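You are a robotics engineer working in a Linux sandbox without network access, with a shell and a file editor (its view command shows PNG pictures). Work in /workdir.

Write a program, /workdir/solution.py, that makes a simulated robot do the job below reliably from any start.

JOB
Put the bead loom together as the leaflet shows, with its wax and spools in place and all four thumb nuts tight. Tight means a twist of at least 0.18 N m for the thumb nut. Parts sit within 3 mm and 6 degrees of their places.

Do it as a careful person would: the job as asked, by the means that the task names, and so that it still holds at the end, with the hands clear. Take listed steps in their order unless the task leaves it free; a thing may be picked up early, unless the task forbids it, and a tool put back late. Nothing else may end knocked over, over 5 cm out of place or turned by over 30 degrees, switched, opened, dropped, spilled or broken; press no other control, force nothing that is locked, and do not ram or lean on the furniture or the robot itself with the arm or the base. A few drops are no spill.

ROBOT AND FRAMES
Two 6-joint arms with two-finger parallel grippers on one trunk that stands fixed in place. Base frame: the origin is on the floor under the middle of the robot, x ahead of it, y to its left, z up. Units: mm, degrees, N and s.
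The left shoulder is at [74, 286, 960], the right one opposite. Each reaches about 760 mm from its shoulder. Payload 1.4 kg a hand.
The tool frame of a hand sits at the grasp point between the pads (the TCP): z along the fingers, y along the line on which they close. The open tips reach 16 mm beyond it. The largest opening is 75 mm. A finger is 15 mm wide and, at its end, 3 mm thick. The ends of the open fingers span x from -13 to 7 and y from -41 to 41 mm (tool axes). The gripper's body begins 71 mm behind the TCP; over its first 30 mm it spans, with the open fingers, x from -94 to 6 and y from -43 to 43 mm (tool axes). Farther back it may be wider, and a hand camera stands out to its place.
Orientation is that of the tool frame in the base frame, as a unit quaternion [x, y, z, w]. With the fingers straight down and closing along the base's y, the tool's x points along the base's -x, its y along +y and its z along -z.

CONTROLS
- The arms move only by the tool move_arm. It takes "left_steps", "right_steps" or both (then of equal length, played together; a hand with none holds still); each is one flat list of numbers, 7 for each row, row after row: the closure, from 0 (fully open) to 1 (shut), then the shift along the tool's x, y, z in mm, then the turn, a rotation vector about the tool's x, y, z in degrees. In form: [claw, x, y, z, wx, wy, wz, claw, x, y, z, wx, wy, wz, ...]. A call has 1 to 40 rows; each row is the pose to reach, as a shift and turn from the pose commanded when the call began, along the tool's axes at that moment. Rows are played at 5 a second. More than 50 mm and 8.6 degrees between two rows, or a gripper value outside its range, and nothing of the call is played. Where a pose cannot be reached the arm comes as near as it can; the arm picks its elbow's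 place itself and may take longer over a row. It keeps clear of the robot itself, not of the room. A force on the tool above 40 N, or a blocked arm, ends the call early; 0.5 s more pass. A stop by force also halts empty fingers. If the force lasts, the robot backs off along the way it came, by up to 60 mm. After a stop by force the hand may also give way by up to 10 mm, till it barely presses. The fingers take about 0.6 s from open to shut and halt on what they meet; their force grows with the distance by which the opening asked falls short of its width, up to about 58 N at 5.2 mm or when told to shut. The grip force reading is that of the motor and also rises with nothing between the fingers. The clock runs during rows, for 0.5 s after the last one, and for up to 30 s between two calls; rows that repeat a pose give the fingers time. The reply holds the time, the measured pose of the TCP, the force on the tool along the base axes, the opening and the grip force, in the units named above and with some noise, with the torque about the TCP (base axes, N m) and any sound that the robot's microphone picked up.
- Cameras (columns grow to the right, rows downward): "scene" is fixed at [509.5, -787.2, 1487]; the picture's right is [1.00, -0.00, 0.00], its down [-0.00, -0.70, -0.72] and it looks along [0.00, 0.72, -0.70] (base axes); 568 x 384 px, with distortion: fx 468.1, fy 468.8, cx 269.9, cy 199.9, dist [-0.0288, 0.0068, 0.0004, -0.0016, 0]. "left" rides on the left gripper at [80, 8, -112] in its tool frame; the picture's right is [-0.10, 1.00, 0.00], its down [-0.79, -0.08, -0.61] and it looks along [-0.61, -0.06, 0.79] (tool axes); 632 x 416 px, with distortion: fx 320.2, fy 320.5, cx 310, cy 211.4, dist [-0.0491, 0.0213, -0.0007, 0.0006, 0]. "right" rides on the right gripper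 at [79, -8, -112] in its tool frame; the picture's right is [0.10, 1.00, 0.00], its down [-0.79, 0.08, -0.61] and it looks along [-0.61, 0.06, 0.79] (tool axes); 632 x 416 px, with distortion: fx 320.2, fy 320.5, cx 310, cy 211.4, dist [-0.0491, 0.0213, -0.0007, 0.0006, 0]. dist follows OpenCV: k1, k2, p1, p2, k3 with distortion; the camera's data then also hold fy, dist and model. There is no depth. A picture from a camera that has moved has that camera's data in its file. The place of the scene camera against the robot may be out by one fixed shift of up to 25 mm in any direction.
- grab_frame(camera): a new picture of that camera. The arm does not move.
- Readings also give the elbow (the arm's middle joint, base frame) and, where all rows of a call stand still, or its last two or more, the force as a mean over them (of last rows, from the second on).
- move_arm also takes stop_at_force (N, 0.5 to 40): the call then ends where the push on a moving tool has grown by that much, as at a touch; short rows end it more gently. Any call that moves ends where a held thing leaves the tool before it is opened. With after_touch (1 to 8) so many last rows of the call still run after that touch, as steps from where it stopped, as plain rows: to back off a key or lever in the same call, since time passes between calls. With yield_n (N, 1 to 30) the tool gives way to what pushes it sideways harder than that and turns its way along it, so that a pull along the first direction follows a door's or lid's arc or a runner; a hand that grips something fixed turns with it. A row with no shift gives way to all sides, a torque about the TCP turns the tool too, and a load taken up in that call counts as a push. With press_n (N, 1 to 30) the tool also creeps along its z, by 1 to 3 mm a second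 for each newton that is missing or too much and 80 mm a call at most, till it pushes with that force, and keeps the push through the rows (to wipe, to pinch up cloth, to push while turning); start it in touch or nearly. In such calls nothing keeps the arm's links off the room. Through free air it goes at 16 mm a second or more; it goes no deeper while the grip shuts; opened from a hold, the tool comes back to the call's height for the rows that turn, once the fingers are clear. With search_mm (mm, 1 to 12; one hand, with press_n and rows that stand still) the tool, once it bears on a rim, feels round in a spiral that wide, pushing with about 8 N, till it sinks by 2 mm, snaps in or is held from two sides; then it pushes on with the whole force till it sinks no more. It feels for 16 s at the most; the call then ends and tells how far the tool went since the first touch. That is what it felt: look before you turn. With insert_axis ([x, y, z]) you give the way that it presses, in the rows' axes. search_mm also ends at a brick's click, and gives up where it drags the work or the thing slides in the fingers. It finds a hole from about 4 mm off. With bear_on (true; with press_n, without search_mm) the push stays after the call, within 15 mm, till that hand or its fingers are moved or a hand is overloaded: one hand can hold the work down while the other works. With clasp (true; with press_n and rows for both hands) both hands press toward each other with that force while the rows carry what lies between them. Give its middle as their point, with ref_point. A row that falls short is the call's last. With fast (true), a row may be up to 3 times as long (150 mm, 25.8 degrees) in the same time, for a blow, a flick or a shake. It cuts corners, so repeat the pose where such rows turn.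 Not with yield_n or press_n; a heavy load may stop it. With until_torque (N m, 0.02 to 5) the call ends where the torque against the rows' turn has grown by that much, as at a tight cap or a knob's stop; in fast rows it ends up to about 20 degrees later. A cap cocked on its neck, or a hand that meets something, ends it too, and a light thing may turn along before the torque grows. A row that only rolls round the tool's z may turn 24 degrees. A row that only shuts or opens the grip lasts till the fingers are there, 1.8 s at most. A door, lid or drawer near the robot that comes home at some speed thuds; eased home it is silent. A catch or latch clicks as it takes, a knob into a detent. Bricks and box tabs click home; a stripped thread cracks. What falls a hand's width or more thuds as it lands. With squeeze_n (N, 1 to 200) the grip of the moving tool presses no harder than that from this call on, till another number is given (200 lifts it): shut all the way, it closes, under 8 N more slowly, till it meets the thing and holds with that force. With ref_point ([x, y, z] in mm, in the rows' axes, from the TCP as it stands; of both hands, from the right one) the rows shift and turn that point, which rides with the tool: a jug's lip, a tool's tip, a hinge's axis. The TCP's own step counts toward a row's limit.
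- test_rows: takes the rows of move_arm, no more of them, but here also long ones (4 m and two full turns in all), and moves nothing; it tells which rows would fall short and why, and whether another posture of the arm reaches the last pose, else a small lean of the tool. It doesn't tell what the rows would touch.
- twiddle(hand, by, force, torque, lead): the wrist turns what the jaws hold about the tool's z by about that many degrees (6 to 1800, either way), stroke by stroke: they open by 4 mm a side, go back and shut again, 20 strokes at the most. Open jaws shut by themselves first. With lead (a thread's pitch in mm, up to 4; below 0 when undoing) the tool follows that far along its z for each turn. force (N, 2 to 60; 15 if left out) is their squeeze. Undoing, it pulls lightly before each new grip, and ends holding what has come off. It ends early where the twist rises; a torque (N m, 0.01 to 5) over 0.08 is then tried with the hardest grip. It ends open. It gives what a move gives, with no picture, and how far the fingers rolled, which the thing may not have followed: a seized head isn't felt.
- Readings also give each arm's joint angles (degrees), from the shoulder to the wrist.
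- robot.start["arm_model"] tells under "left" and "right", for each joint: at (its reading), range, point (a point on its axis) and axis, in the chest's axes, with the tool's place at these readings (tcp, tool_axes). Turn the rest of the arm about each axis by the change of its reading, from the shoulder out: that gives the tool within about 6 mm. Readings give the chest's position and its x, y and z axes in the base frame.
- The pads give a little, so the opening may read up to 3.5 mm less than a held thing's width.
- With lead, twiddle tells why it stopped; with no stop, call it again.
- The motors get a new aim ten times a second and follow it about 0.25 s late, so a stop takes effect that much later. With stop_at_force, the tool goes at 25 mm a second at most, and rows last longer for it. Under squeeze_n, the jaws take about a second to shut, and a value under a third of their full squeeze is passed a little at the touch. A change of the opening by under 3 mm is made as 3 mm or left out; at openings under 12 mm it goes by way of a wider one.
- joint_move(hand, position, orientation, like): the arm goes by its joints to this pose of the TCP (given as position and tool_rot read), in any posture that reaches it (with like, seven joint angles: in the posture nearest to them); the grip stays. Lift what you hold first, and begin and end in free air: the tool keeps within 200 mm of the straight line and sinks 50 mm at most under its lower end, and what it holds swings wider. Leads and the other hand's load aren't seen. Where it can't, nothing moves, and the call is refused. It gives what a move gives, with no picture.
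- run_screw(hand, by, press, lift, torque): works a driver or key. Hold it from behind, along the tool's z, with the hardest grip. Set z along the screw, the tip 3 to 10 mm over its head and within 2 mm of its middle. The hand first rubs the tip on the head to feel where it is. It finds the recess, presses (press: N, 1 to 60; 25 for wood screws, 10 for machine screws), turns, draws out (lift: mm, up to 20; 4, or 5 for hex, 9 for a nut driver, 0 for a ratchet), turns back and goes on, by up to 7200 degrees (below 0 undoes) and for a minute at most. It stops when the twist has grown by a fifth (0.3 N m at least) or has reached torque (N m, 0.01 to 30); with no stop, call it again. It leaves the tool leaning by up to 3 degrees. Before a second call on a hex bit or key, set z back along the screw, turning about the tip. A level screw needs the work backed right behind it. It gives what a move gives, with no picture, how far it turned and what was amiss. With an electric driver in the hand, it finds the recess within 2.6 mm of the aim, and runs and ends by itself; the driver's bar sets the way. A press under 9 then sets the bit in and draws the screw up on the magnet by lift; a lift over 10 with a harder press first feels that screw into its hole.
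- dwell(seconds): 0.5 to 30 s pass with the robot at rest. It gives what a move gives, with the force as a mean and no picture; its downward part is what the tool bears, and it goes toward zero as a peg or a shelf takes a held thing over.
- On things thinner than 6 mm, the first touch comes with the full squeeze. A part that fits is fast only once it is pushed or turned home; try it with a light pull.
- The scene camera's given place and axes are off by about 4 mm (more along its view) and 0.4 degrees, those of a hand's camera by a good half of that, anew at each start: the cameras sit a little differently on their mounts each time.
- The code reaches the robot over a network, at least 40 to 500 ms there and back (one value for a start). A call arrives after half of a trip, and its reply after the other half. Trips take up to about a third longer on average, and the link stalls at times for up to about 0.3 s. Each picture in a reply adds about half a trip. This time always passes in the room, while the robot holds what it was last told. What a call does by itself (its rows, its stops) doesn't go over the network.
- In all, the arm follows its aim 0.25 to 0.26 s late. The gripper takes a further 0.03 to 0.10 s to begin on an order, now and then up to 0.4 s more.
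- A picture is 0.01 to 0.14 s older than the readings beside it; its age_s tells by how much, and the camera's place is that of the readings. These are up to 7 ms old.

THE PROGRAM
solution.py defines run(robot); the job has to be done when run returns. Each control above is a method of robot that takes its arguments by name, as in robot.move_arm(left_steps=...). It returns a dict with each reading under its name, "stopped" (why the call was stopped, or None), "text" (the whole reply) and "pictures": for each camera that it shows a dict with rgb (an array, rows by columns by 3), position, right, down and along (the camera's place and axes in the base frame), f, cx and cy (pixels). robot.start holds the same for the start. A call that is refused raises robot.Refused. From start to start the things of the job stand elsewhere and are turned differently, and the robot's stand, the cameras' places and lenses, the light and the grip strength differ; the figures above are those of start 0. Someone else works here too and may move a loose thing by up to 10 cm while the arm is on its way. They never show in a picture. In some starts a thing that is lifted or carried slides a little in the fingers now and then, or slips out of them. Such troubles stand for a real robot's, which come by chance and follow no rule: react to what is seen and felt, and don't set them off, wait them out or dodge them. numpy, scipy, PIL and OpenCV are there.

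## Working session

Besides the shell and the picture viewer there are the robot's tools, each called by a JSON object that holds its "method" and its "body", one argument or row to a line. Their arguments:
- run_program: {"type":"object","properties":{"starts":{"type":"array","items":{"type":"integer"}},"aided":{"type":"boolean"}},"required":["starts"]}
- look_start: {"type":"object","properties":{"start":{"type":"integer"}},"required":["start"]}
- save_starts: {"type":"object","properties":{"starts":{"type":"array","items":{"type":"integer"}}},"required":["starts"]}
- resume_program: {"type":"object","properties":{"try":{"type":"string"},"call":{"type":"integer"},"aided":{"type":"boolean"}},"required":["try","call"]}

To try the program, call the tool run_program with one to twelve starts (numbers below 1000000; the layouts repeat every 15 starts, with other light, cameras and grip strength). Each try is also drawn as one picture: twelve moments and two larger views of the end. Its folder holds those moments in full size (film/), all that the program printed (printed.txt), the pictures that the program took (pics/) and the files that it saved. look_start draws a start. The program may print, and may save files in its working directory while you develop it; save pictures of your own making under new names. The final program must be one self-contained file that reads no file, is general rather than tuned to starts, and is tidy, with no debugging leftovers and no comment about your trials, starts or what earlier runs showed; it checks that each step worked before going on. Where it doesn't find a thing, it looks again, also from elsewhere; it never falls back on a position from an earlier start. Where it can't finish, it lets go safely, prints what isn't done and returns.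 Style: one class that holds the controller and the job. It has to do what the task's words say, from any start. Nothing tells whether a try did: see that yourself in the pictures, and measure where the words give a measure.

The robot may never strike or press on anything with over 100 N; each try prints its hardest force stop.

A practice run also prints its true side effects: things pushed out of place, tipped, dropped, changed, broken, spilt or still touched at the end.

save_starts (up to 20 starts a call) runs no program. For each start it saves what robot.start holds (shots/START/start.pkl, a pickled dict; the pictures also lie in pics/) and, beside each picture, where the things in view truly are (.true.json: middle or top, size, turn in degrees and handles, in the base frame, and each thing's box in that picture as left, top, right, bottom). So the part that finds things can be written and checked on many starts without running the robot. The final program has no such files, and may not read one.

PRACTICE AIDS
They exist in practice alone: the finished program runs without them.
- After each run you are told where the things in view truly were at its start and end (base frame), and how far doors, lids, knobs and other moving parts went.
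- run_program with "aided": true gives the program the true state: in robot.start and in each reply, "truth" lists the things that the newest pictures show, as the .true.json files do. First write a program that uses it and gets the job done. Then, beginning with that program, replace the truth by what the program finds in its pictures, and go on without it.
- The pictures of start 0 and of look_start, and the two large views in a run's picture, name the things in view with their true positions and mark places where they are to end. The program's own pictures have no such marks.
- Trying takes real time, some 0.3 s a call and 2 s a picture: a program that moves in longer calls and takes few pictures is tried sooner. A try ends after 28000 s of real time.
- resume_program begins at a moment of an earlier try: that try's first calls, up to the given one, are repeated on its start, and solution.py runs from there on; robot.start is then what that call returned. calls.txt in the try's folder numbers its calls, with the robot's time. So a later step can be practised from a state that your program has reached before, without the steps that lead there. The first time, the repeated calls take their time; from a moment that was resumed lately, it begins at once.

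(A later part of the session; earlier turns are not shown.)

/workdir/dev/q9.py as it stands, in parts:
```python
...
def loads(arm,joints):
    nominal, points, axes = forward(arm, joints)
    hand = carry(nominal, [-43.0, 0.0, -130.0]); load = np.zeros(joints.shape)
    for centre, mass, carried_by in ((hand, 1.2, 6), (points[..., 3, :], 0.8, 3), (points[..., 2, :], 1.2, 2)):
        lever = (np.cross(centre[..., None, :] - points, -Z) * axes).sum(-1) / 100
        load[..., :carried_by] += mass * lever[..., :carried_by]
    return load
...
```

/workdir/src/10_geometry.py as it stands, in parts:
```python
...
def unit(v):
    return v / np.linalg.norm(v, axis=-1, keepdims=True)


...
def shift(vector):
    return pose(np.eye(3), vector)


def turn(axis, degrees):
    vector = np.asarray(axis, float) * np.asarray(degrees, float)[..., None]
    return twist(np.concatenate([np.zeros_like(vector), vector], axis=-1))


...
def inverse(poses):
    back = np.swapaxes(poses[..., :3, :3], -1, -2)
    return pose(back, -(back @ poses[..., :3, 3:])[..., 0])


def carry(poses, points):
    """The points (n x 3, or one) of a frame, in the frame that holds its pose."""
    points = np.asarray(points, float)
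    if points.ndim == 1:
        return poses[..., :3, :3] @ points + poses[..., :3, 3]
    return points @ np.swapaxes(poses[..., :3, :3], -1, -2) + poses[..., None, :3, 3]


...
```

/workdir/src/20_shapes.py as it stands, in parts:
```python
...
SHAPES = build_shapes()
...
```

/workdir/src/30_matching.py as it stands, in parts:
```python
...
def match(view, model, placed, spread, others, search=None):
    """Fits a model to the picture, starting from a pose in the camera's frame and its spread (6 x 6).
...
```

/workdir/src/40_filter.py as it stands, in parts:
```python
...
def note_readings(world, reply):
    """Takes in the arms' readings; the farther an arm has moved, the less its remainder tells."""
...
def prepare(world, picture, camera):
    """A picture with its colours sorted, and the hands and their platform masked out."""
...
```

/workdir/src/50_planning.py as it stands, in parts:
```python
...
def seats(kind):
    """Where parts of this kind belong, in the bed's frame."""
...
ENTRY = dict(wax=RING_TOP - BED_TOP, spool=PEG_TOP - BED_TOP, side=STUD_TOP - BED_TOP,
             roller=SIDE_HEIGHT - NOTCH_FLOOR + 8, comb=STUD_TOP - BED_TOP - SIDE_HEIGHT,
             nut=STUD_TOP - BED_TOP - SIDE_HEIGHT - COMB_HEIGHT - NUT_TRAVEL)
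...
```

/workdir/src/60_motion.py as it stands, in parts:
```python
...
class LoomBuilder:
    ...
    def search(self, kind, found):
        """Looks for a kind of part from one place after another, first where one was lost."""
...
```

```bash
cd /workdir && python3 dev/bias.py 043 044 047 048 053 055 056 > /tmp/o.txt; cat > dev/bias3.py <<'E'
import pickle,numpy as np
out=pickle.load(open('/tmp/bias.pkl','rb'))
for k in ('wax','spool','nut'):
    for lo,hi in ((62,90),(52,62),(41,52),(30,41),(15,30),(-10,15)):
        a=[]
        for o in out:
            if o[0]==k and lo<=o[8]<hi and o[9]:
                h=np.array(o[9].split(),float); c,s=np.cos(np.radians(o[8])),np.sin(np.radians(o[8]))
                a.append([h[0]*c-h[2]*s,o[5]*c-o[7]*s])
        a=np.array(a)
        if len(a)>4: print(k,lo,hi,len(a),'d',a[:,0].mean().round(2),a[:,0].std().round(2),'e',a[:,1].mean().round(2),a[:,1].std().round(2),'d+e',a.sum(1).mean().round(2),a.sum(1).std().round(2),'slope',np.polyfit(*a.T,1)[0].round(2))
E
python3 dev/bias3.py; python3 dev/show.py 056_start96 459,464,468,473,519,534 3 230,90,430,230 && echo ok
```

```text
wax 52 62 25 d -0.36 0.48 e -0.19 1.04 d+e -0.56 1.06 slope -0.4
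wax 41 52 22 d -0.31 0.76 e -0.55 1.36 d+e -0.85 1.93 slope 1.13
wax 30 41 27 d -0.2 0.55 e -0.69 0.9 d+e -0.89 1.17 slope 0.39
wax 15 30 5 d -0.11 0.44 e -0.93 0.21 d+e -1.04 0.57 slope 0.21
spool 62 90 16 d 0.13 0.53 e -1.82 0.8 d+e -1.69 1.0 slope 0.14
spool 52 62 60 d 0.26 0.73 e -1.6 1.16 d+e -1.34 1.51 slope 0.38
spool 41 52 9 d 0.43 1.09 e -0.93 0.85 d+e -0.5 1.23 slope -0.17
spool 30 41 42 d -0.02 0.61 e -0.95 0.69 d+e -0.97 1.04 slope 0.31
spool 15 30 13 d 0.4 0.75 e -0.68 0.81 d+e -0.29 0.82 slope -0.48
spool -10 15 5 d 0.73 0.22 e -2.65 0.83 d+e -1.92 0.86 slope -0.04
nut 62 90 31 d 0.1 0.78 e -1.9 1.2 d+e -1.8 1.54 slope 0.26
nut 52 62 145 d -0.16 0.8 e -1.67 1.2 d+e -1.83 1.53 slope 0.21
nut 41 52 16 d -0.51 0.83 e -1.63 1.09 d+e -2.14 1.21 slope -0.3
nut 30 41 31 d -1.03 0.88 e -0.87 1.0 d+e -1.91 1.21 slope -0.21
nut 15 30 17 d -1.52 0.85 e -0.39 1.02 d+e -1.92 1.0 slope -0.54
nut -10 15 7 d -0.46 0.47 e 0.4 1.94 d+e -0.06 1.88 slope -1.03
ok
```

View /workdir/v/a.png

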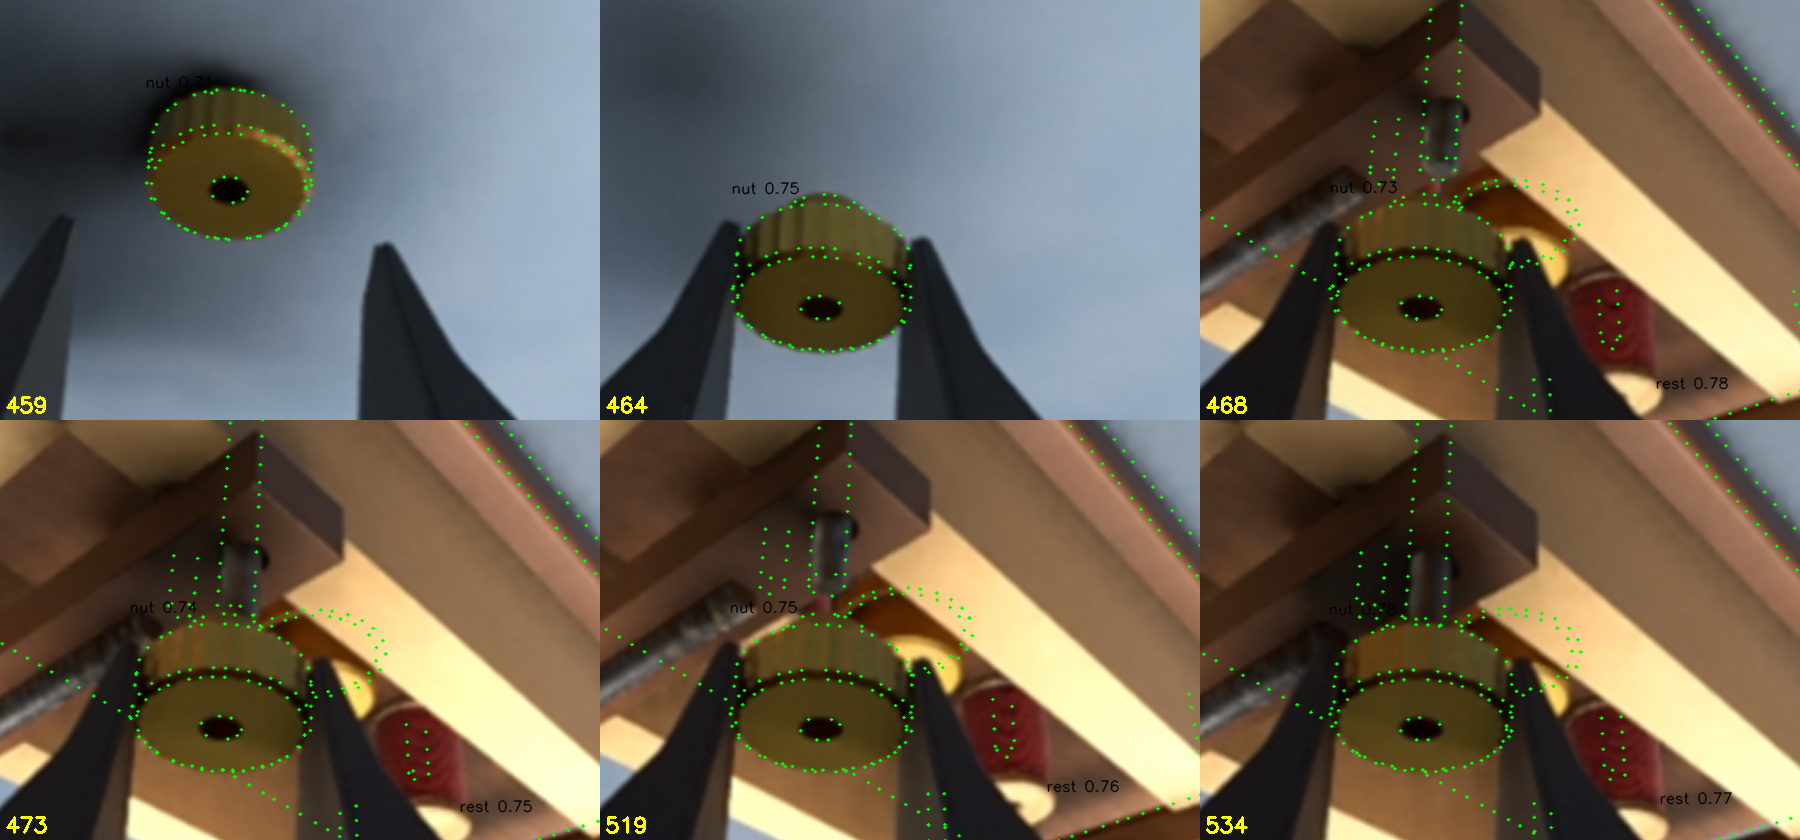

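```bash
cd /workdir && cat dev/lib.py | head -12; cat > dev/bias4.py <<'E'
import pickle,glob,sys,re,numpy as np,os
g={}; exec(compile(''.join(open(f).read() for f in sorted(glob.glob('/workdir/src/*.py'))),'src','exec'),g); globals().update(g)
KIND={'loom bed':'bed','thread wax':'wax','warp spool':'spool','loom side':'side','warp roller':'roller','comb bar':'comb','thumb nut':'nut'}
MID=dict(wax=10,spool=20,side=23,comb=9,nut=8,roller=0)
out=[]
for r in sorted(sum((glob.glob(f'/workdir/runs/{p}*') for p in sys.argv[1:]),[])):
    log,bel=pickle.loads(b''.join(open(f,'rb').read() for f in sorted(glob.glob(r+'/log.pkl*'))))
    cur=None
    for l in open(r+'/trace.txt'):
        if 'CHECKPOINT' in l: ck=int(l[1:].split()[0])
        m=re.search(r'TAKE ([a-z]+)(\S*) (\w+) cost (\S+) lean (\d+).*-> (seat|SPOT)',l)
        if m: cur=dict(kind=m[1],hand=m[3],lean=int(m[5]),run=r[-12:],downs=[],fails=0,dp=[],ds=[]) if m[6]=='seat' else None
        if 'SET ASIDE' in l: cur=None
        if not cur: continue
        if 'reached' in l and 'err' not in cur: cur['err']=np.array(re.search(r'err \[(.*?)\]',l)[1].split(),float)
        if 'LOWER FAILED' in l: cur['fails']+=1
        if ' load ' in l and not cur['downs']:
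            n=int(l[1:].split()[0]); h=np.array(re.search(r'in hand \[(.*?)\]',l)[1].split(),float); k=cur['kind']
            cam,C,ps=bel[n]; P=min([p[1] for p in ps if p[0]==k],key=lambda T:np.linalg.norm(T[:3,3]-C[:3,3])); c=carry(P,[0,0,MID[k]]); v=unit(c-C[:3,3])
            el=np.arcsin(-v[2]); d=h[0]*np.cos(el)-h[2]*np.sin(el); cur['ds'].append(d)
            if 'd0' not in cur: cur['d0']=-cur['err']@v
            cur['hover']=np.array(re.search(r'rel \[(.*?)\]',l)[1].split(),float)
            if SHAPES[k].round:
                w=pickle.load(open(f'{r}/ck_{ck}.pkl','rb'))['world']; note_readings(w,log[n-1][2] if log[n-1][0]=='move_arm' else log[n-2][2]); p=dict(log[n][2]['pictures'][cam]); p['rgb']=cv2.imdecode(p['rgb'],1)
                view=prepare(w,p,cam); at=inverse(C)@P
                f=match(view,SHAPES[k],at,np.diag(np.array([6,.5,6,.5,2,.3])**2),[])
                cur['dp'].append(d+np.linalg.norm(carry(f.pose,[0,0,MID[k]]))-np.linalg.norm(c-C[:3,3]))
        if 'down shake' in l and not cur['fails']:
            if not cur['downs']:
                tr=log[n][2].get('truth') or []; B=[p[1] for p in ps if p[0]=='bed'][0]
                tb=[t for t in tr if KIND.get(t['name'])=='bed']; tp=[t for t in tr if KIND.get(t['name'])==k]
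                if not tb or not tp: cur=None; continue
                tp=min(tp,key=lambda t:np.linalg.norm(np.array(t['centre'])-c)); TB=shift([*tb[0]['centre'][:2],740])@turn(Z,float(tb[0]['yaw']))
                if (TB[:3,0]@B[:3,0])<0: TB=TB@turn(Z,180.)
                e=B[:3,:3]@(carry(inverse(TB),tp['centre'])-carry(inverse(B),c)); hh=unit(v*[1,1,0]); s=np.cross(Z,hh)
                R=np.array([hh,s,Z])@(B@seats(k)[0])[:3,:3]
                cur.update(e=e@v,eh=[e@hh,e@s,e[2]],el=np.degrees(el),call=n,R=R,hover=R@cur['hover']); out.append(cur)
            cur['downs'].append(cur['R']@np.array(re.search(r'down shake \S+ \[(.*?)\]',l)[1].split(),float))
pickle.dump(out,open('/tmp/bias4.pkl','wb')); print(len(out),ENTRY)
E
python3 dev/bias4.py 043 044 053 055 056; cat > dev/bias5.py <<'E'
import pickle,numpy as np
np.set_printoptions(precision=2,suppress=True)
out=pickle.load(open('/tmp/bias4.pkl','rb'))
for k in ('wax','spool','nut'):
    for lo,hi in ((50,90),(30,50),(15,30)):
        a=np.array([[o['d0'],o['dp'][0],np.mean(o['dp']),o['ds'][-1],o['ds'][-1]+o['e']] for o in out if o['kind']==k and lo<=o['el']<hi])
        if len(a)>8:
            X=np.c_[a[:,0],a[:,2],np.ones(len(a))]; w=np.linalg.lstsq(X,a[:,4],rcond=None)[0]
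            print(k,lo,len(a),'mean d0,dp0,dp,d,t',a.mean(0),'sd',a.std(0),'sd of t-',(a[:,4:]-a[:,:4]).std(0),'fit',w,(X@w-a[:,4]).std().round(2))
EN=dict(wax=6,spool=21,side=70,roller=23,comb=12,nut=6)
for k in EN:
    a=np.array([[o['hover']]+o['downs'][:3] for o in out if o['kind']==k and len(o['downs'])>2]); a[...,2]-=EN[k]
    print(k,len(a),'mean',*a.mean(0),'sd',*a.std(0)[:,:2])
E
python3 dev/bias5.py
```

```text
import glob,pickle,json,sys,time
exec(compile(''.join(open(f).read() for f in sorted(glob.glob('/workdir/src/*.py'))),'/workdir/solution.py','exec'))
np.set_printoptions(linewidth=200,suppress=True,precision=2)
KIND={'loom bed':'bed','thread wax':'wax','warp spool':'spool','loom side':'side','warp roller':'roller','comb bar':'comb','thumb nut':'nut','roller rest':'rest','leaflet':'leaflet'}
def true_pose(t):
    k=KIND[t['name']]; x,y,z=t['centre']
    return standing(x,y,t['yaw']+(90 if k in('comb','roller','rest') else 0), z-0.4 if k=='roller' else TABLE)
def layout(s):
    T={}
    for c in ['scene','left','right']:
        for t in json.load(open(f'/workdir/shots/{s}/pics/000_{c}.true.json'))['things']:
            T[(t['name'],tuple(t['centre']))]=t
773 {'wax': 6.0, 'spool': 21.0, 'side': 70.0, 'roller': 28.0, 'comb': 24.0, 'nut': 6.0}
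wax 50 23 mean d0,dp0,dp,d,t [ 0.15 -1.39 -1.59 -0.3  -0.57] sd [0.61 1.12 0.98 0.46 1.  ] sd of t- [1.04 0.92 0.64 0.9 ] fit [0.23 0.79 0.66] 0.59
wax 30 33 mean d0,dp0,dp,d,t [-0.03 -1.03 -1.   -0.37 -1.26] sd [0.5  1.29 1.07 0.51 1.19] sd of t- [1.15 0.75 0.53 0.92] fit [ 0.03  0.98 -0.27] 0.53
spool 50 65 mean d0,dp0,dp,d,t [ 0.17  0.37  0.37  0.27 -1.35] sd [0.65 1.   1.19 0.69 1.2 ] sd of t- [1.18 0.86 0.62 0.92] fit [ 0.17  0.85 -1.7 ] 0.59
spool 30 41 mean d0,dp0,dp,d,t [-0.01 -0.03  0.53  0.04 -1.05] sd [0.53 0.95 1.24 0.78 1.  ] sd of t- [0.83 0.51 0.9  0.61] fit [ 0.56  0.45 -1.29] 0.67
spool 15 10 mean d0,dp0,dp,d,t [-0.06  1.23  1.04  0.27 -0.21] sd [0.67 1.51 0.86 0.79 0.83] sd of t- [0.67 1.46 0.8  0.75] fit [ 0.62  0.15 -0.33] 0.65
nut 50 168 mean d0,dp0,dp,d,t [ 0.3  -1.03 -1.18 -0.11 -1.81] sd [0.67 1.39 1.5  0.8  1.54] sd of t- [1.5  1.12 1.22 1.22] fit [ 0.06  0.69 -1.01] 1.13
nut 30 45 mean d0,dp0,dp,d,t [ 0.05 -2.91 -2.78 -0.88 -2.02] sd [0.6  1.25 1.26 0.91 1.21] sd of t- [1.15 1.19 1.25 1.1 ] fit [ 0.33  0.39 -0.94] 1.05
nut 15 15 mean d0,dp0,dp,d,t [-0.3  -3.94 -3.7  -1.48 -1.83] sd [0.37 0.96 0.92 0.89 1.01] sd of t- [0.98 1.36 1.36 1.08] fit [ 0.84 -0.1  -1.95] 0.97
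wax 60 mean [-0.51  0.03 11.3 ] [0.52 0.09 5.93] [0.6  0.06 1.42] [ 0.34  0.04 -2.47] sd [0.83 0.92] [0.96 0.82] [0.92 0.87] [0.7  0.55]
spool 120 mean [-0.15  0.02 11.59] [0.39 0.14 6.74] [0.3 0.  2.1] [ 0.5   0.01 -1.32] sd [0.9 0.9] [0.93 0.95] [0.88 0.78] [0.79 0.69]
side 120 mean [-0.49 -0.26 10.48] [0.51 0.13 5.99] [0.31 0.08 1.56] [ 0.49 -0.07 -2.23] sd [0.94 1.06] [0.97 1.19] [0.81 0.85] [0.7  0.71]
roller 119 mean [-0.57  0.26 15.79] [ 0.8  -0.29 10.9 ] [ 0.58 -0.12  6.06] [ 0.21 -0.05  1.26] sd [0.89 0.97] [0.95 0.71] [0.9  0.77] [0.77 0.49]
comb 119 mean [-0.64  0.24 23.53] [ 0.54 -0.07 18.35] [ 0.5   0.09 14.01] [ 0.41 -0.05  9.85] sd [0.87 0.83] [0.98 0.71] [0.84 0.68] [0.87 0.7 ]
nut 235 mean [-0.06 -0.01 11.11] [ 0.23 -0.14  6.  ] [ 0.05 -0.01  1.42] [ 0.11 -0.06 -2.54] sd [0.98 0.89] [0.76 1.  ] [0.7  0.82] [0.65 0.55]
```

```bash
cd /workdir; wc -l src/*.py; cat src/40_filter.py
```

```text
   221 src/10_geometry.py
   338 src/20_shapes.py
   177 src/30_matching.py
   372 src/40_filter.py
   518 src/50_planning.py
   105 src/55_dropped.py
   597 src/60_motion.py
  2328 total


# --------------------------------------------------------------------------------------- filter

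COUNTS = dict(bed=1, leaflet=1, rest=1, side=2, comb=2, roller=2, spool=2, wax=1, nut=4)
SLOTS = dict(left=slice(0, 36), right=slice(36, 72), scene=slice(72, 78))
# How a part may slide between the pads, in its own axes.
SLIDE = np.array([1.0, 0.15, 1.0, 0.3, 1.5, 0.3])
# How far a hand may stray from where it is believed to be.
STRAY = np.array([4.0, 4.0, 4.0, 1.0, 1.0, 1.0])
GROUND = np.array([[[x, y, TABLE] for y in range(-900, 901, 10)] for x in range(100, 1001, 10)])


def on_table(millimetres, degrees):
    """The spread of a part that stands level."""
    return np.array([millimetres, millimetres, 0.15, 0.05, 0.05, degrees])


def new_world(start):
    """All that is believed: the arms' and cameras' errors, then six numbers for each part's pose."""
    spread = np.r_[ARM_SPREAD, ARM_SPREAD, 15, 15, 15, 0.4, 0.4, 0.4, np.zeros(6 * sum(COUNTS.values()))]
    mean = np.r_[ARM_ERRORS, ARM_ERRORS, np.zeros(len(spread) - 2 * len(ARM_ERRORS))]
    world = Record(mean=mean, cov=np.diag(spread ** 2), arms={hand: read_arm(start, hand) for hand in HANDS},
                   parts=[], fitted=[], read={}, opening={}, tints={}, mishaps=[], unmounted=list(HANDS),
                   bare=np.zeros(GROUND.shape[:2], bool))
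    note_readings(world, start)
    world.first_read = dict(world.read)
    world.mounts = {hand: inverse(world.read[hand]) @ read_picture(start["pictures"][hand]).given for hand in HANDS}
    world.mounts["scene"] = read_picture(start["pictures"]["scene"]).given
    for kind, count in COUNTS.items():
        for _ in range(count):
            first = SLOTS["scene"].stop + 6 * len(world.parts)
            world.parts.append(Record(kind=kind, model=SHAPES[kind], slot=slice(first, first + 6), parent=None,
                                      base=np.eye(4), known=False, seen=False, fit=None, misses=0,
                                      dropped=False, turned=0.0))
    world.bed, world.leaflet, world.rest = world.parts[:3]
    for hand in HANDS:
        trust_home(world, hand)
    return world


def trust_home(world, hand):
    """Takes in that an arm's errors nearly cancel where its hand hangs close in front of its shoulder."""
    arm = world.arms[hand]
    home = pose(pointing(0)[:3, :3], [300.0, arm.base[1], 985.0])
    absorb(world, lambda state: true_tool(arm, state[..., SLOTS[hand]], home),
           Record(pose=home, curvature=np.diag([1, 1, 1, 0, 0, 0]) / 3.0 ** 2, slope=np.zeros(6)))


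def note_readings(world, reply):
    """Takes in the arms' readings; the farther an arm has moved, the less its remainder tells."""
    for hand in HANDS:
        read = pose(Rotation.from_quat(reply[hand + "_tool_rot"]).as_matrix(), reply[hand + "_position"])
        way = untwist(inverse(world.read.get(hand, read)) @ read)
        kept = np.exp(-np.linalg.norm(way[:3]) / 250 - np.linalg.norm(way[3:]) / 50)
        slot = np.arange(len(world.mean))[SLOTS[hand]][REMAINDER]
        world.mean[slot] *= kept
        world.cov[slot] *= kept
        world.cov[:, slot] *= kept
        world.cov[slot, slot] += (1 - kept ** 2) * ARM_SPREAD[REMAINDER] ** 2
        world.read[hand], world.opening[hand] = read, reply[hand + "_grip_width"]


def where(world, thing, state=None):
    """The true pose of a part or of a hand's tool, as believed or for given states."""
    state = world.mean if state is None else state
    if thing is None:
        return np.eye(4)
    if isinstance(thing, str):
        return true_tool(world.arms[thing], state[..., SLOTS[thing]], world.read[thing])
    return where(world, thing.parent, state) @ thing.base @ twist(state[..., thing.slot])


def seen_from(world, frame, thing):
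    """The pose of a part or tool in the frame of another."""
    return inverse(where(world, frame)) @ where(world, thing)


def camera_pose(world, camera, state=None):
    """The true pose of a camera, as believed or for given states."""
    errors = (world.mean if state is None else state)[..., SLOTS[camera]]
    if camera == "scene":
        return world.mounts[camera] @ twist(errors)
    return where(world, camera, state) @ world.mounts[camera] @ twist(errors[..., MOUNT])


def to_camera(world, view):
    """What takes poses from the base frame into that of the view's camera."""
    return inverse(camera_pose(world, view.camera))


def in_view(world, view, thing, place=np.eye(4)):
    """The pose of a thing, or of a place on it, in the camera's frame, as a function of the state."""
    return lambda state: inverse(camera_pose(world, view.camera, state)) @ where(world, thing, state) @ place


def linearised(function, state):
    """A pose that depends on the state, and how it changes in its own axes (6 x n)."""
    poses = function(state + 0.001 * np.eye(len(state) + 1, len(state), -1))
    return poses[0], untwist(inverse(poses[0]) @ poses[1:]).T / 0.001


def set_part(world, part, parent, base, spread):
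    """Believes anew that a part has this pose in its parent's frame."""
    part.parent, part.base, part.known, part.misses = parent, base, True, 0
    world.mean[part.slot] = world.cov[part.slot] = world.cov[:, part.slot] = 0
    loosen(world, part, spread)


def loosen(world, part, spread):
    world.cov[part.slot, part.slot] += np.diag(np.square(spread))


def lose(world, part, last=None):
    """Gives up the belief in where a part is; its last place is kept as a hint."""
    set_part(world, part, None, where(world, part) if last is None else last, np.zeros(6))
    part.known, part.seen, part.misses, part.turned = False, False, 1, 0.0


def let_fall(world, part):
    """Believes that a part lies somewhere below, any way up."""
    lose(world, part)
    count_as_dropped(world, part.kind)


def count_as_dropped(world, kind):
    """From now on any unknown part of this kind is looked for as a dropped one."""
    for part in world.parts:
        part.dropped |= part.kind == kind and kind in ENTRY and not part.known


def hand_over(world, part, parent):
    """From now on the part moves with another parent; what is known of its pose is kept."""
    base, rates = linearised(lambda state: inverse(where(world, parent, state)) @ where(world, part, state), world.mean)
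    world.cov[part.slot] = rates @ world.cov
    world.cov[:, part.slot] = world.cov @ rates.T
    part.parent, part.base, world.mean[part.slot] = parent, base, 0


def fit_in(world, part, seat):
    """From now on the part sits on the bed and, unless it is a nut yet to be turned, counts as a piece of it."""
    set_part(world, part, world.bed, seat, [0.6, 0.6, 0.4, 0.2, 0.2, 0.2])
    if part.kind != "nut" or part.turned:
        world.parts = [other for other in world.parts if other is not part]
        world.fitted.append(part)
        world.bed.model = joined(world.bed.model, part.model, seat)


def absorb(world, relative, fit, limit=np.inf, bias=np.zeros(6)):
    """Takes in a match that may be off by the bias, unless its surprise is over the limit; tells whether it did."""
    state = world.mean
    for _ in range(3):
        predicted, rates = linearised(relative, state)
        miss = untwist(inverse(fit.pose) @ predicted) + rates @ (world.mean - state)
        spread = rates @ world.cov @ rates.T + np.outer(bias, bias)
        softened = np.linalg.inv(np.eye(6) + fit.curvature @ spread)
        pull = softened @ (fit.slope - fit.curvature @ miss)
        state = world.mean + world.cov @ rates.T @ pull
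    if pull @ spread @ pull > limit:
        return False
    world.mean = state
    world.cov = world.cov - world.cov @ rates.T @ softened @ fit.curvature @ rates @ world.cov
    world.cov = (world.cov + world.cov.T) / 2
    return True


def fit_fingers(world, view, hand):
    """Finds how the camera sits on its mount from where it sees its own fingers."""
    def relative(state):
        return inverse(world.mounts[hand] @ twist(state[..., SLOTS[hand]][..., MOUNT]))

    placed, rates = linearised(relative, world.mean)
    fit = match(unmasked(view), finger_shape(world.opening[hand]), placed, rates @ world.cov @ rates.T, [])
    return bool(fit and fit.support > 0.45 and absorb(world, relative, fit))


def prepare(world, picture, camera):
    """A picture with its colours sorted, and the hands and their platform masked out."""
    view = read_picture(picture)
    view.camera = camera
    if camera in HANDS:
        world.read[camera] = view.given @ inverse(world.mounts[camera])
    back = inverse(camera_pose(world, camera))
    hulls = [carry(back @ where(world, hand), hull) for hand in HANDS for hull in hand_hulls(world.opening[hand])]
    view.blocked = cv2.dilate(silhouette(view, hulls + [carry(back, PLATFORM_TOP)]), np.ones((5, 5), np.uint8)) > 0
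    if camera not in world.tints:
        world.tints[camera] = table_tint(view, inverse(back))
    sort_colours(view, world.tints[camera])
    return view


def map_table(world, view):
    """Notes where the view shows the bare table."""
    camera, ground = camera_pose(world, view.camera), GROUND.reshape(-1, 3)
    pixels = project(view, carry(inverse(camera), ground))
    seen = np.flatnonzero(in_sight(view, pixels) & (unit(camera[:3, 3] - ground)[:, 2] > 0.45))
    columns, rows = np.round(pixels[seen]).astype(int).T
    world.bare.flat[seen] |= view.colours["table"][rows, columns] > 0.9


def match_part(world, view, part, leeway):
    """Matches a part where it is believed to be, give or take the leeway."""
    def box(model, at):
        pixels = project(view, carry(at, model.corners))
        return pixels.min(axis=0) - 15, pixels.max(axis=0) + 15

    placed, rates = linearised(in_view(world, view, part), world.mean)
    back, (low, high), others = to_camera(world, view), box(part.model, placed), []
    for other in world.parts:
        if other.known and other is not part:
            at = back @ where(world, other)
            first, last = box(other.model, at)
            if (first < high).all() and (last > low).all():
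                others.append((other.model, at, part.parent not in HANDS and other.parent not in HANDS))
    search = "edges" if part.parent is not None or part.dropped or (part is world.bed and world.fitted) else "colours"
    return match(view, part.model, placed, rates @ world.cov @ rates.T + np.diag(np.square(leeway)), others, search)


def align_colours(world, view):
    """Where the camera's place among the parts is much in doubt, lays them all at once on the picture's colours."""
    parts = [part for part in world.parts if part.known and part.parent not in HANDS]
    if len(parts) < 2:
        return
    relative = in_view(world, view, parts[0])
    placed, rates = linearised(relative, world.mean)
    spread = rates @ world.cov @ rates.T
    if np.trace(spread[:3, :3]) < 12.0 ** 2:
        return
    layout = [(part.model, seen_from(world, parts[0], part)) for part in parts]
    placed = placed @ twist(coarse_search(placed, spread, lambda poses, _: sum(
        colour_fit(view, model, poses @ at).score for model, at in layout)))
    agreeing = [carry(at, model.inside) for model, at in layout if colour_fit(view, model, placed @ at).score > 0.4]
    if len(agreeing) > 1:
        points = np.vstack(agreeing)
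        change = pixel_change(view, placed, points[in_sight(view, project(view, carry(placed, points)))]).reshape(-1, 6)
        curvature = change.T @ change / len(change) / 2.0 ** 2
        absorb(world, relative, Record(pose=placed, curvature=curvature, slope=np.zeros(6)))


def align_edges(world, view, parts):
    """Where the edges of the parts in a hand's view fit badly, tries whether all fit after one shift of the hand."""
    back, fixed = to_camera(world, view), [part for part in parts if part.parent not in HANDS]
    solids = [(part.model, back @ where(world, part)) for part in parts]
    edges = [(visible_edges(view, model, at, solids, 7.0), at)
             for part, (model, at) in zip(parts, solids) if part.parent not in HANDS]
    if sum(len(found[0]) for found, _ in edges) < 60:
        return
    placed = back @ where(world, view.camera)
    points = np.vstack([carry(inverse(placed) @ at, found[0]) for found, at in edges])
    normals = np.vstack([found[2] for found, _ in edges])
    before = edge_fit(view, placed, points, normals, 2)
    if before > 0.52:
        return
    relative = in_view(world, view, fixed[0], seen_from(world, fixed[0], view.camera))
    rates = linearised(relative, world.mean)[1]
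    change = edge_search(view, placed, points, normals, rates @ world.cov @ rates.T + np.diag(np.square(STRAY)))
    placed = placed @ twist(change)
    if edge_fit(view, placed, points, normals, 2) > max(before + 0.08, 0.42):
        slopes = np.einsum("na,nai->ni", normals, pixel_change(view, placed, points))
        fit = Record(pose=placed, curvature=slopes.T @ slopes / len(slopes), slope=np.zeros(6))
        if not absorb(world, relative, fit, limit=9):
            slot = np.arange(len(world.mean))[SLOTS[view.camera]][REMAINDER]
            world.cov[slot, slot] += np.square(STRAY)
            absorb(world, relative, fit)


def follow_load(world, view, part):
    """Measures how a part sits in the hand: as before, unless it fits clearly better after a slide."""
    trials = [(doubt, match_part(world, view, part, doubt * SLIDE)) for doubt in (0.3, 2.0, 5.0)]
    trials = [(doubt, fit) for doubt, fit in trials if fit]
    if trials:
        usual = trials[0][1].count
        scores = [fit.support * min(fit.count / usual, 1) ** 0.5 - 0.012 * doubt for doubt, fit in trials]
        doubt, part.fit = trials[np.argmax(scores)]
        part.seen = part.fit.support > 0.33 and colour_fit(view, part.model, part.fit.pose).bare < 0.3
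        if part.seen:
            loosen(world, part, doubt * SLIDE)
            depth = np.r_[unit(inverse(part.fit.pose)[:3, 3]), 0, 0, 0]
            absorb(world, in_view(world, view, part), part.fit, bias=depth * (4 if part.model.round else 1))


def follow_parts(world, view):
    """Matches all known parts that the view should show, the largest first."""
    def area(part):
        hulls = hulls_at(part.model, to_camera(world, view) @ where(world, part))
        return np.count_nonzero(silhouette(view, hulls) & ~view.blocked) if part.known else 0

    align_colours(world, view)
    by_size = sorted(((area(part), part) for part in world.parts), key=lambda item: -item[0])
    if view.camera in HANDS:
        align_edges(world, view, [part for size, part in by_size if size >= 60 and part is not world.leaflet])
    for size, part in by_size:
        part.seen, part.fit = False, None
        if part.parent == view.camera:
            follow_load(world, view, part)
        if size < 60 or part.parent == view.camera or part is world.leaflet:
            part.seen |= part.known and part is world.leaflet
            continue
        leeway = STRAY if part.parent in HANDS else on_table(0.8, 0.5)
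        relative, part.fit = in_view(world, view, part), match_part(world, view, part, leeway)
        if not part.fit:
            continue
        colours = colour_fit(view, part.model, part.fit.pose)
        if part.fit.support > 0.3 and colours.bare < 0.3:
            if not absorb(world, relative, part.fit, limit=16):
                loosen(world, part, 2 * leeway)
                absorb(world, relative, part.fit)
            part.seen, part.misses = True, 0
        elif colours.seen > 0.5 and (colours.bare > 0.3 or part.fit.support < 0.2):
            part.misses += 1


def candidates(world, view, model, taken):
    """Where the view shows such a part on the table, outside the taken pixels."""
    kind, found = model.kind, []
    for place in likely_places(view, camera_pose(world, view.camera), model, taken):
        if kind in ("bed", "rest") and abs(wrap(heading(place) - heading(where(world, getattr(world, kind))))) > 90:
            place = place @ turn(Z, 180.0)
        placed, rates = linearised(in_view(world, view, None, place), world.mean)
        spread = rates @ world.cov @ rates.T + np.diag(on_table(3 + model.body[0] / 12, 5.0) ** 2)
        back = to_camera(world, view)
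        others = [(part.model, back @ where(world, part), False) for part in world.parts if part.seen]
        fit = match(view, model, placed, spread, others, "colours")
        if fit:
            colours = colour_fit(view, model, fit.pose)
            whole = colours.seen > (0.55 if kind in ("bed", "leaflet") else 0.85)
            distinct = kind == "leaflet" or (colours.other > 0.7 and colours.table > 0.35 and colours.bare < 0.15)
            if whole and distinct and fit.support > 0.5 and colours.own > 0.5:
                found.append(Record(model=model, place=place, fit=fit, quality=fit.support + colours.score))
    return found


def discover(world, view, kinds):
    """Looks for parts that aren't known yet, or aren't where they were believed to be."""
    def taken():
        back = to_camera(world, view)
        hulls = [hull for part in world.parts if part.seen for hull in hulls_at(part.model, back @ where(world, part))]
        return cv2.dilate(silhouette(view, hulls), np.ones((3, 3), np.uint8)) > 0

    def owner(find):
        free = [p for p in world.parts if p.kind == find.model.kind and not (p.seen or p.dropped or p.parent in HANDS)]
        away = {id(p): apart(where(world, p), find.place) for p in free if p.known}
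        close = [p for p in free if p.known and away[id(p)] < 20 + p.model.body[1]]
        missed = [p for p in free if p.known and p.misses and away[id(p)] < 150]
        return min(close or missed or [p for p in free if not p.known], key=lambda p: away.get(id(p), 0), default=None)

    for group in (["bed"], ["leaflet"], ["rest"], ["side"], ["comb", "roller"], ["spool", "wax", "nut"]):
        if not any(p.kind in group and p.kind in kinds and not (p.seen or p.dropped) for p in world.parts):
            continue
        models = [world.bed.model if kind == "bed" else SHAPES[kind]
                  for kind in group if kind in kinds or kind != "roller"]
        finds = [find for model in models for find in candidates(world, view, model, taken())]
        for find in sorted(finds, key=lambda find: -find.quality):
            covered = silhouette(view, [carry(find.fit.pose, hull) for hull in find.model.hulls]) > 0
            part = owner(find)
            if part is None or taken()[covered].mean() > 0.4:
                continue
            set_part(world, part, None, find.place, on_table(40.0, 0.1 if part.model.round else 15.0))
            absorb(world, in_view(world, view, part), find.fit)
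            part.seen, part.fit = True, find.fit


def check_rest(world, view, roller):
    """Looks whether a lost roller lies on the rest."""
    last = where(world, roller)
    for slot in vacant(world, "roller", world.rest, REST_SLOTS):
        set_part(world, roller, world.rest, slot, [3.0, 1.0, 0.7, 0.3, 0.5, 0.5])
        fit = match_part(world, view, roller, np.zeros(6))
        colours = fit and colour_fit(view, roller.model, fit.pose)
        if fit and fit.count > 40 and fit.support > 0.42 and colours.own > 0.5 and colours.seen > 0.6:
            return absorb(world, in_view(world, view, roller), fit)
    lose(world, roller, last)
```

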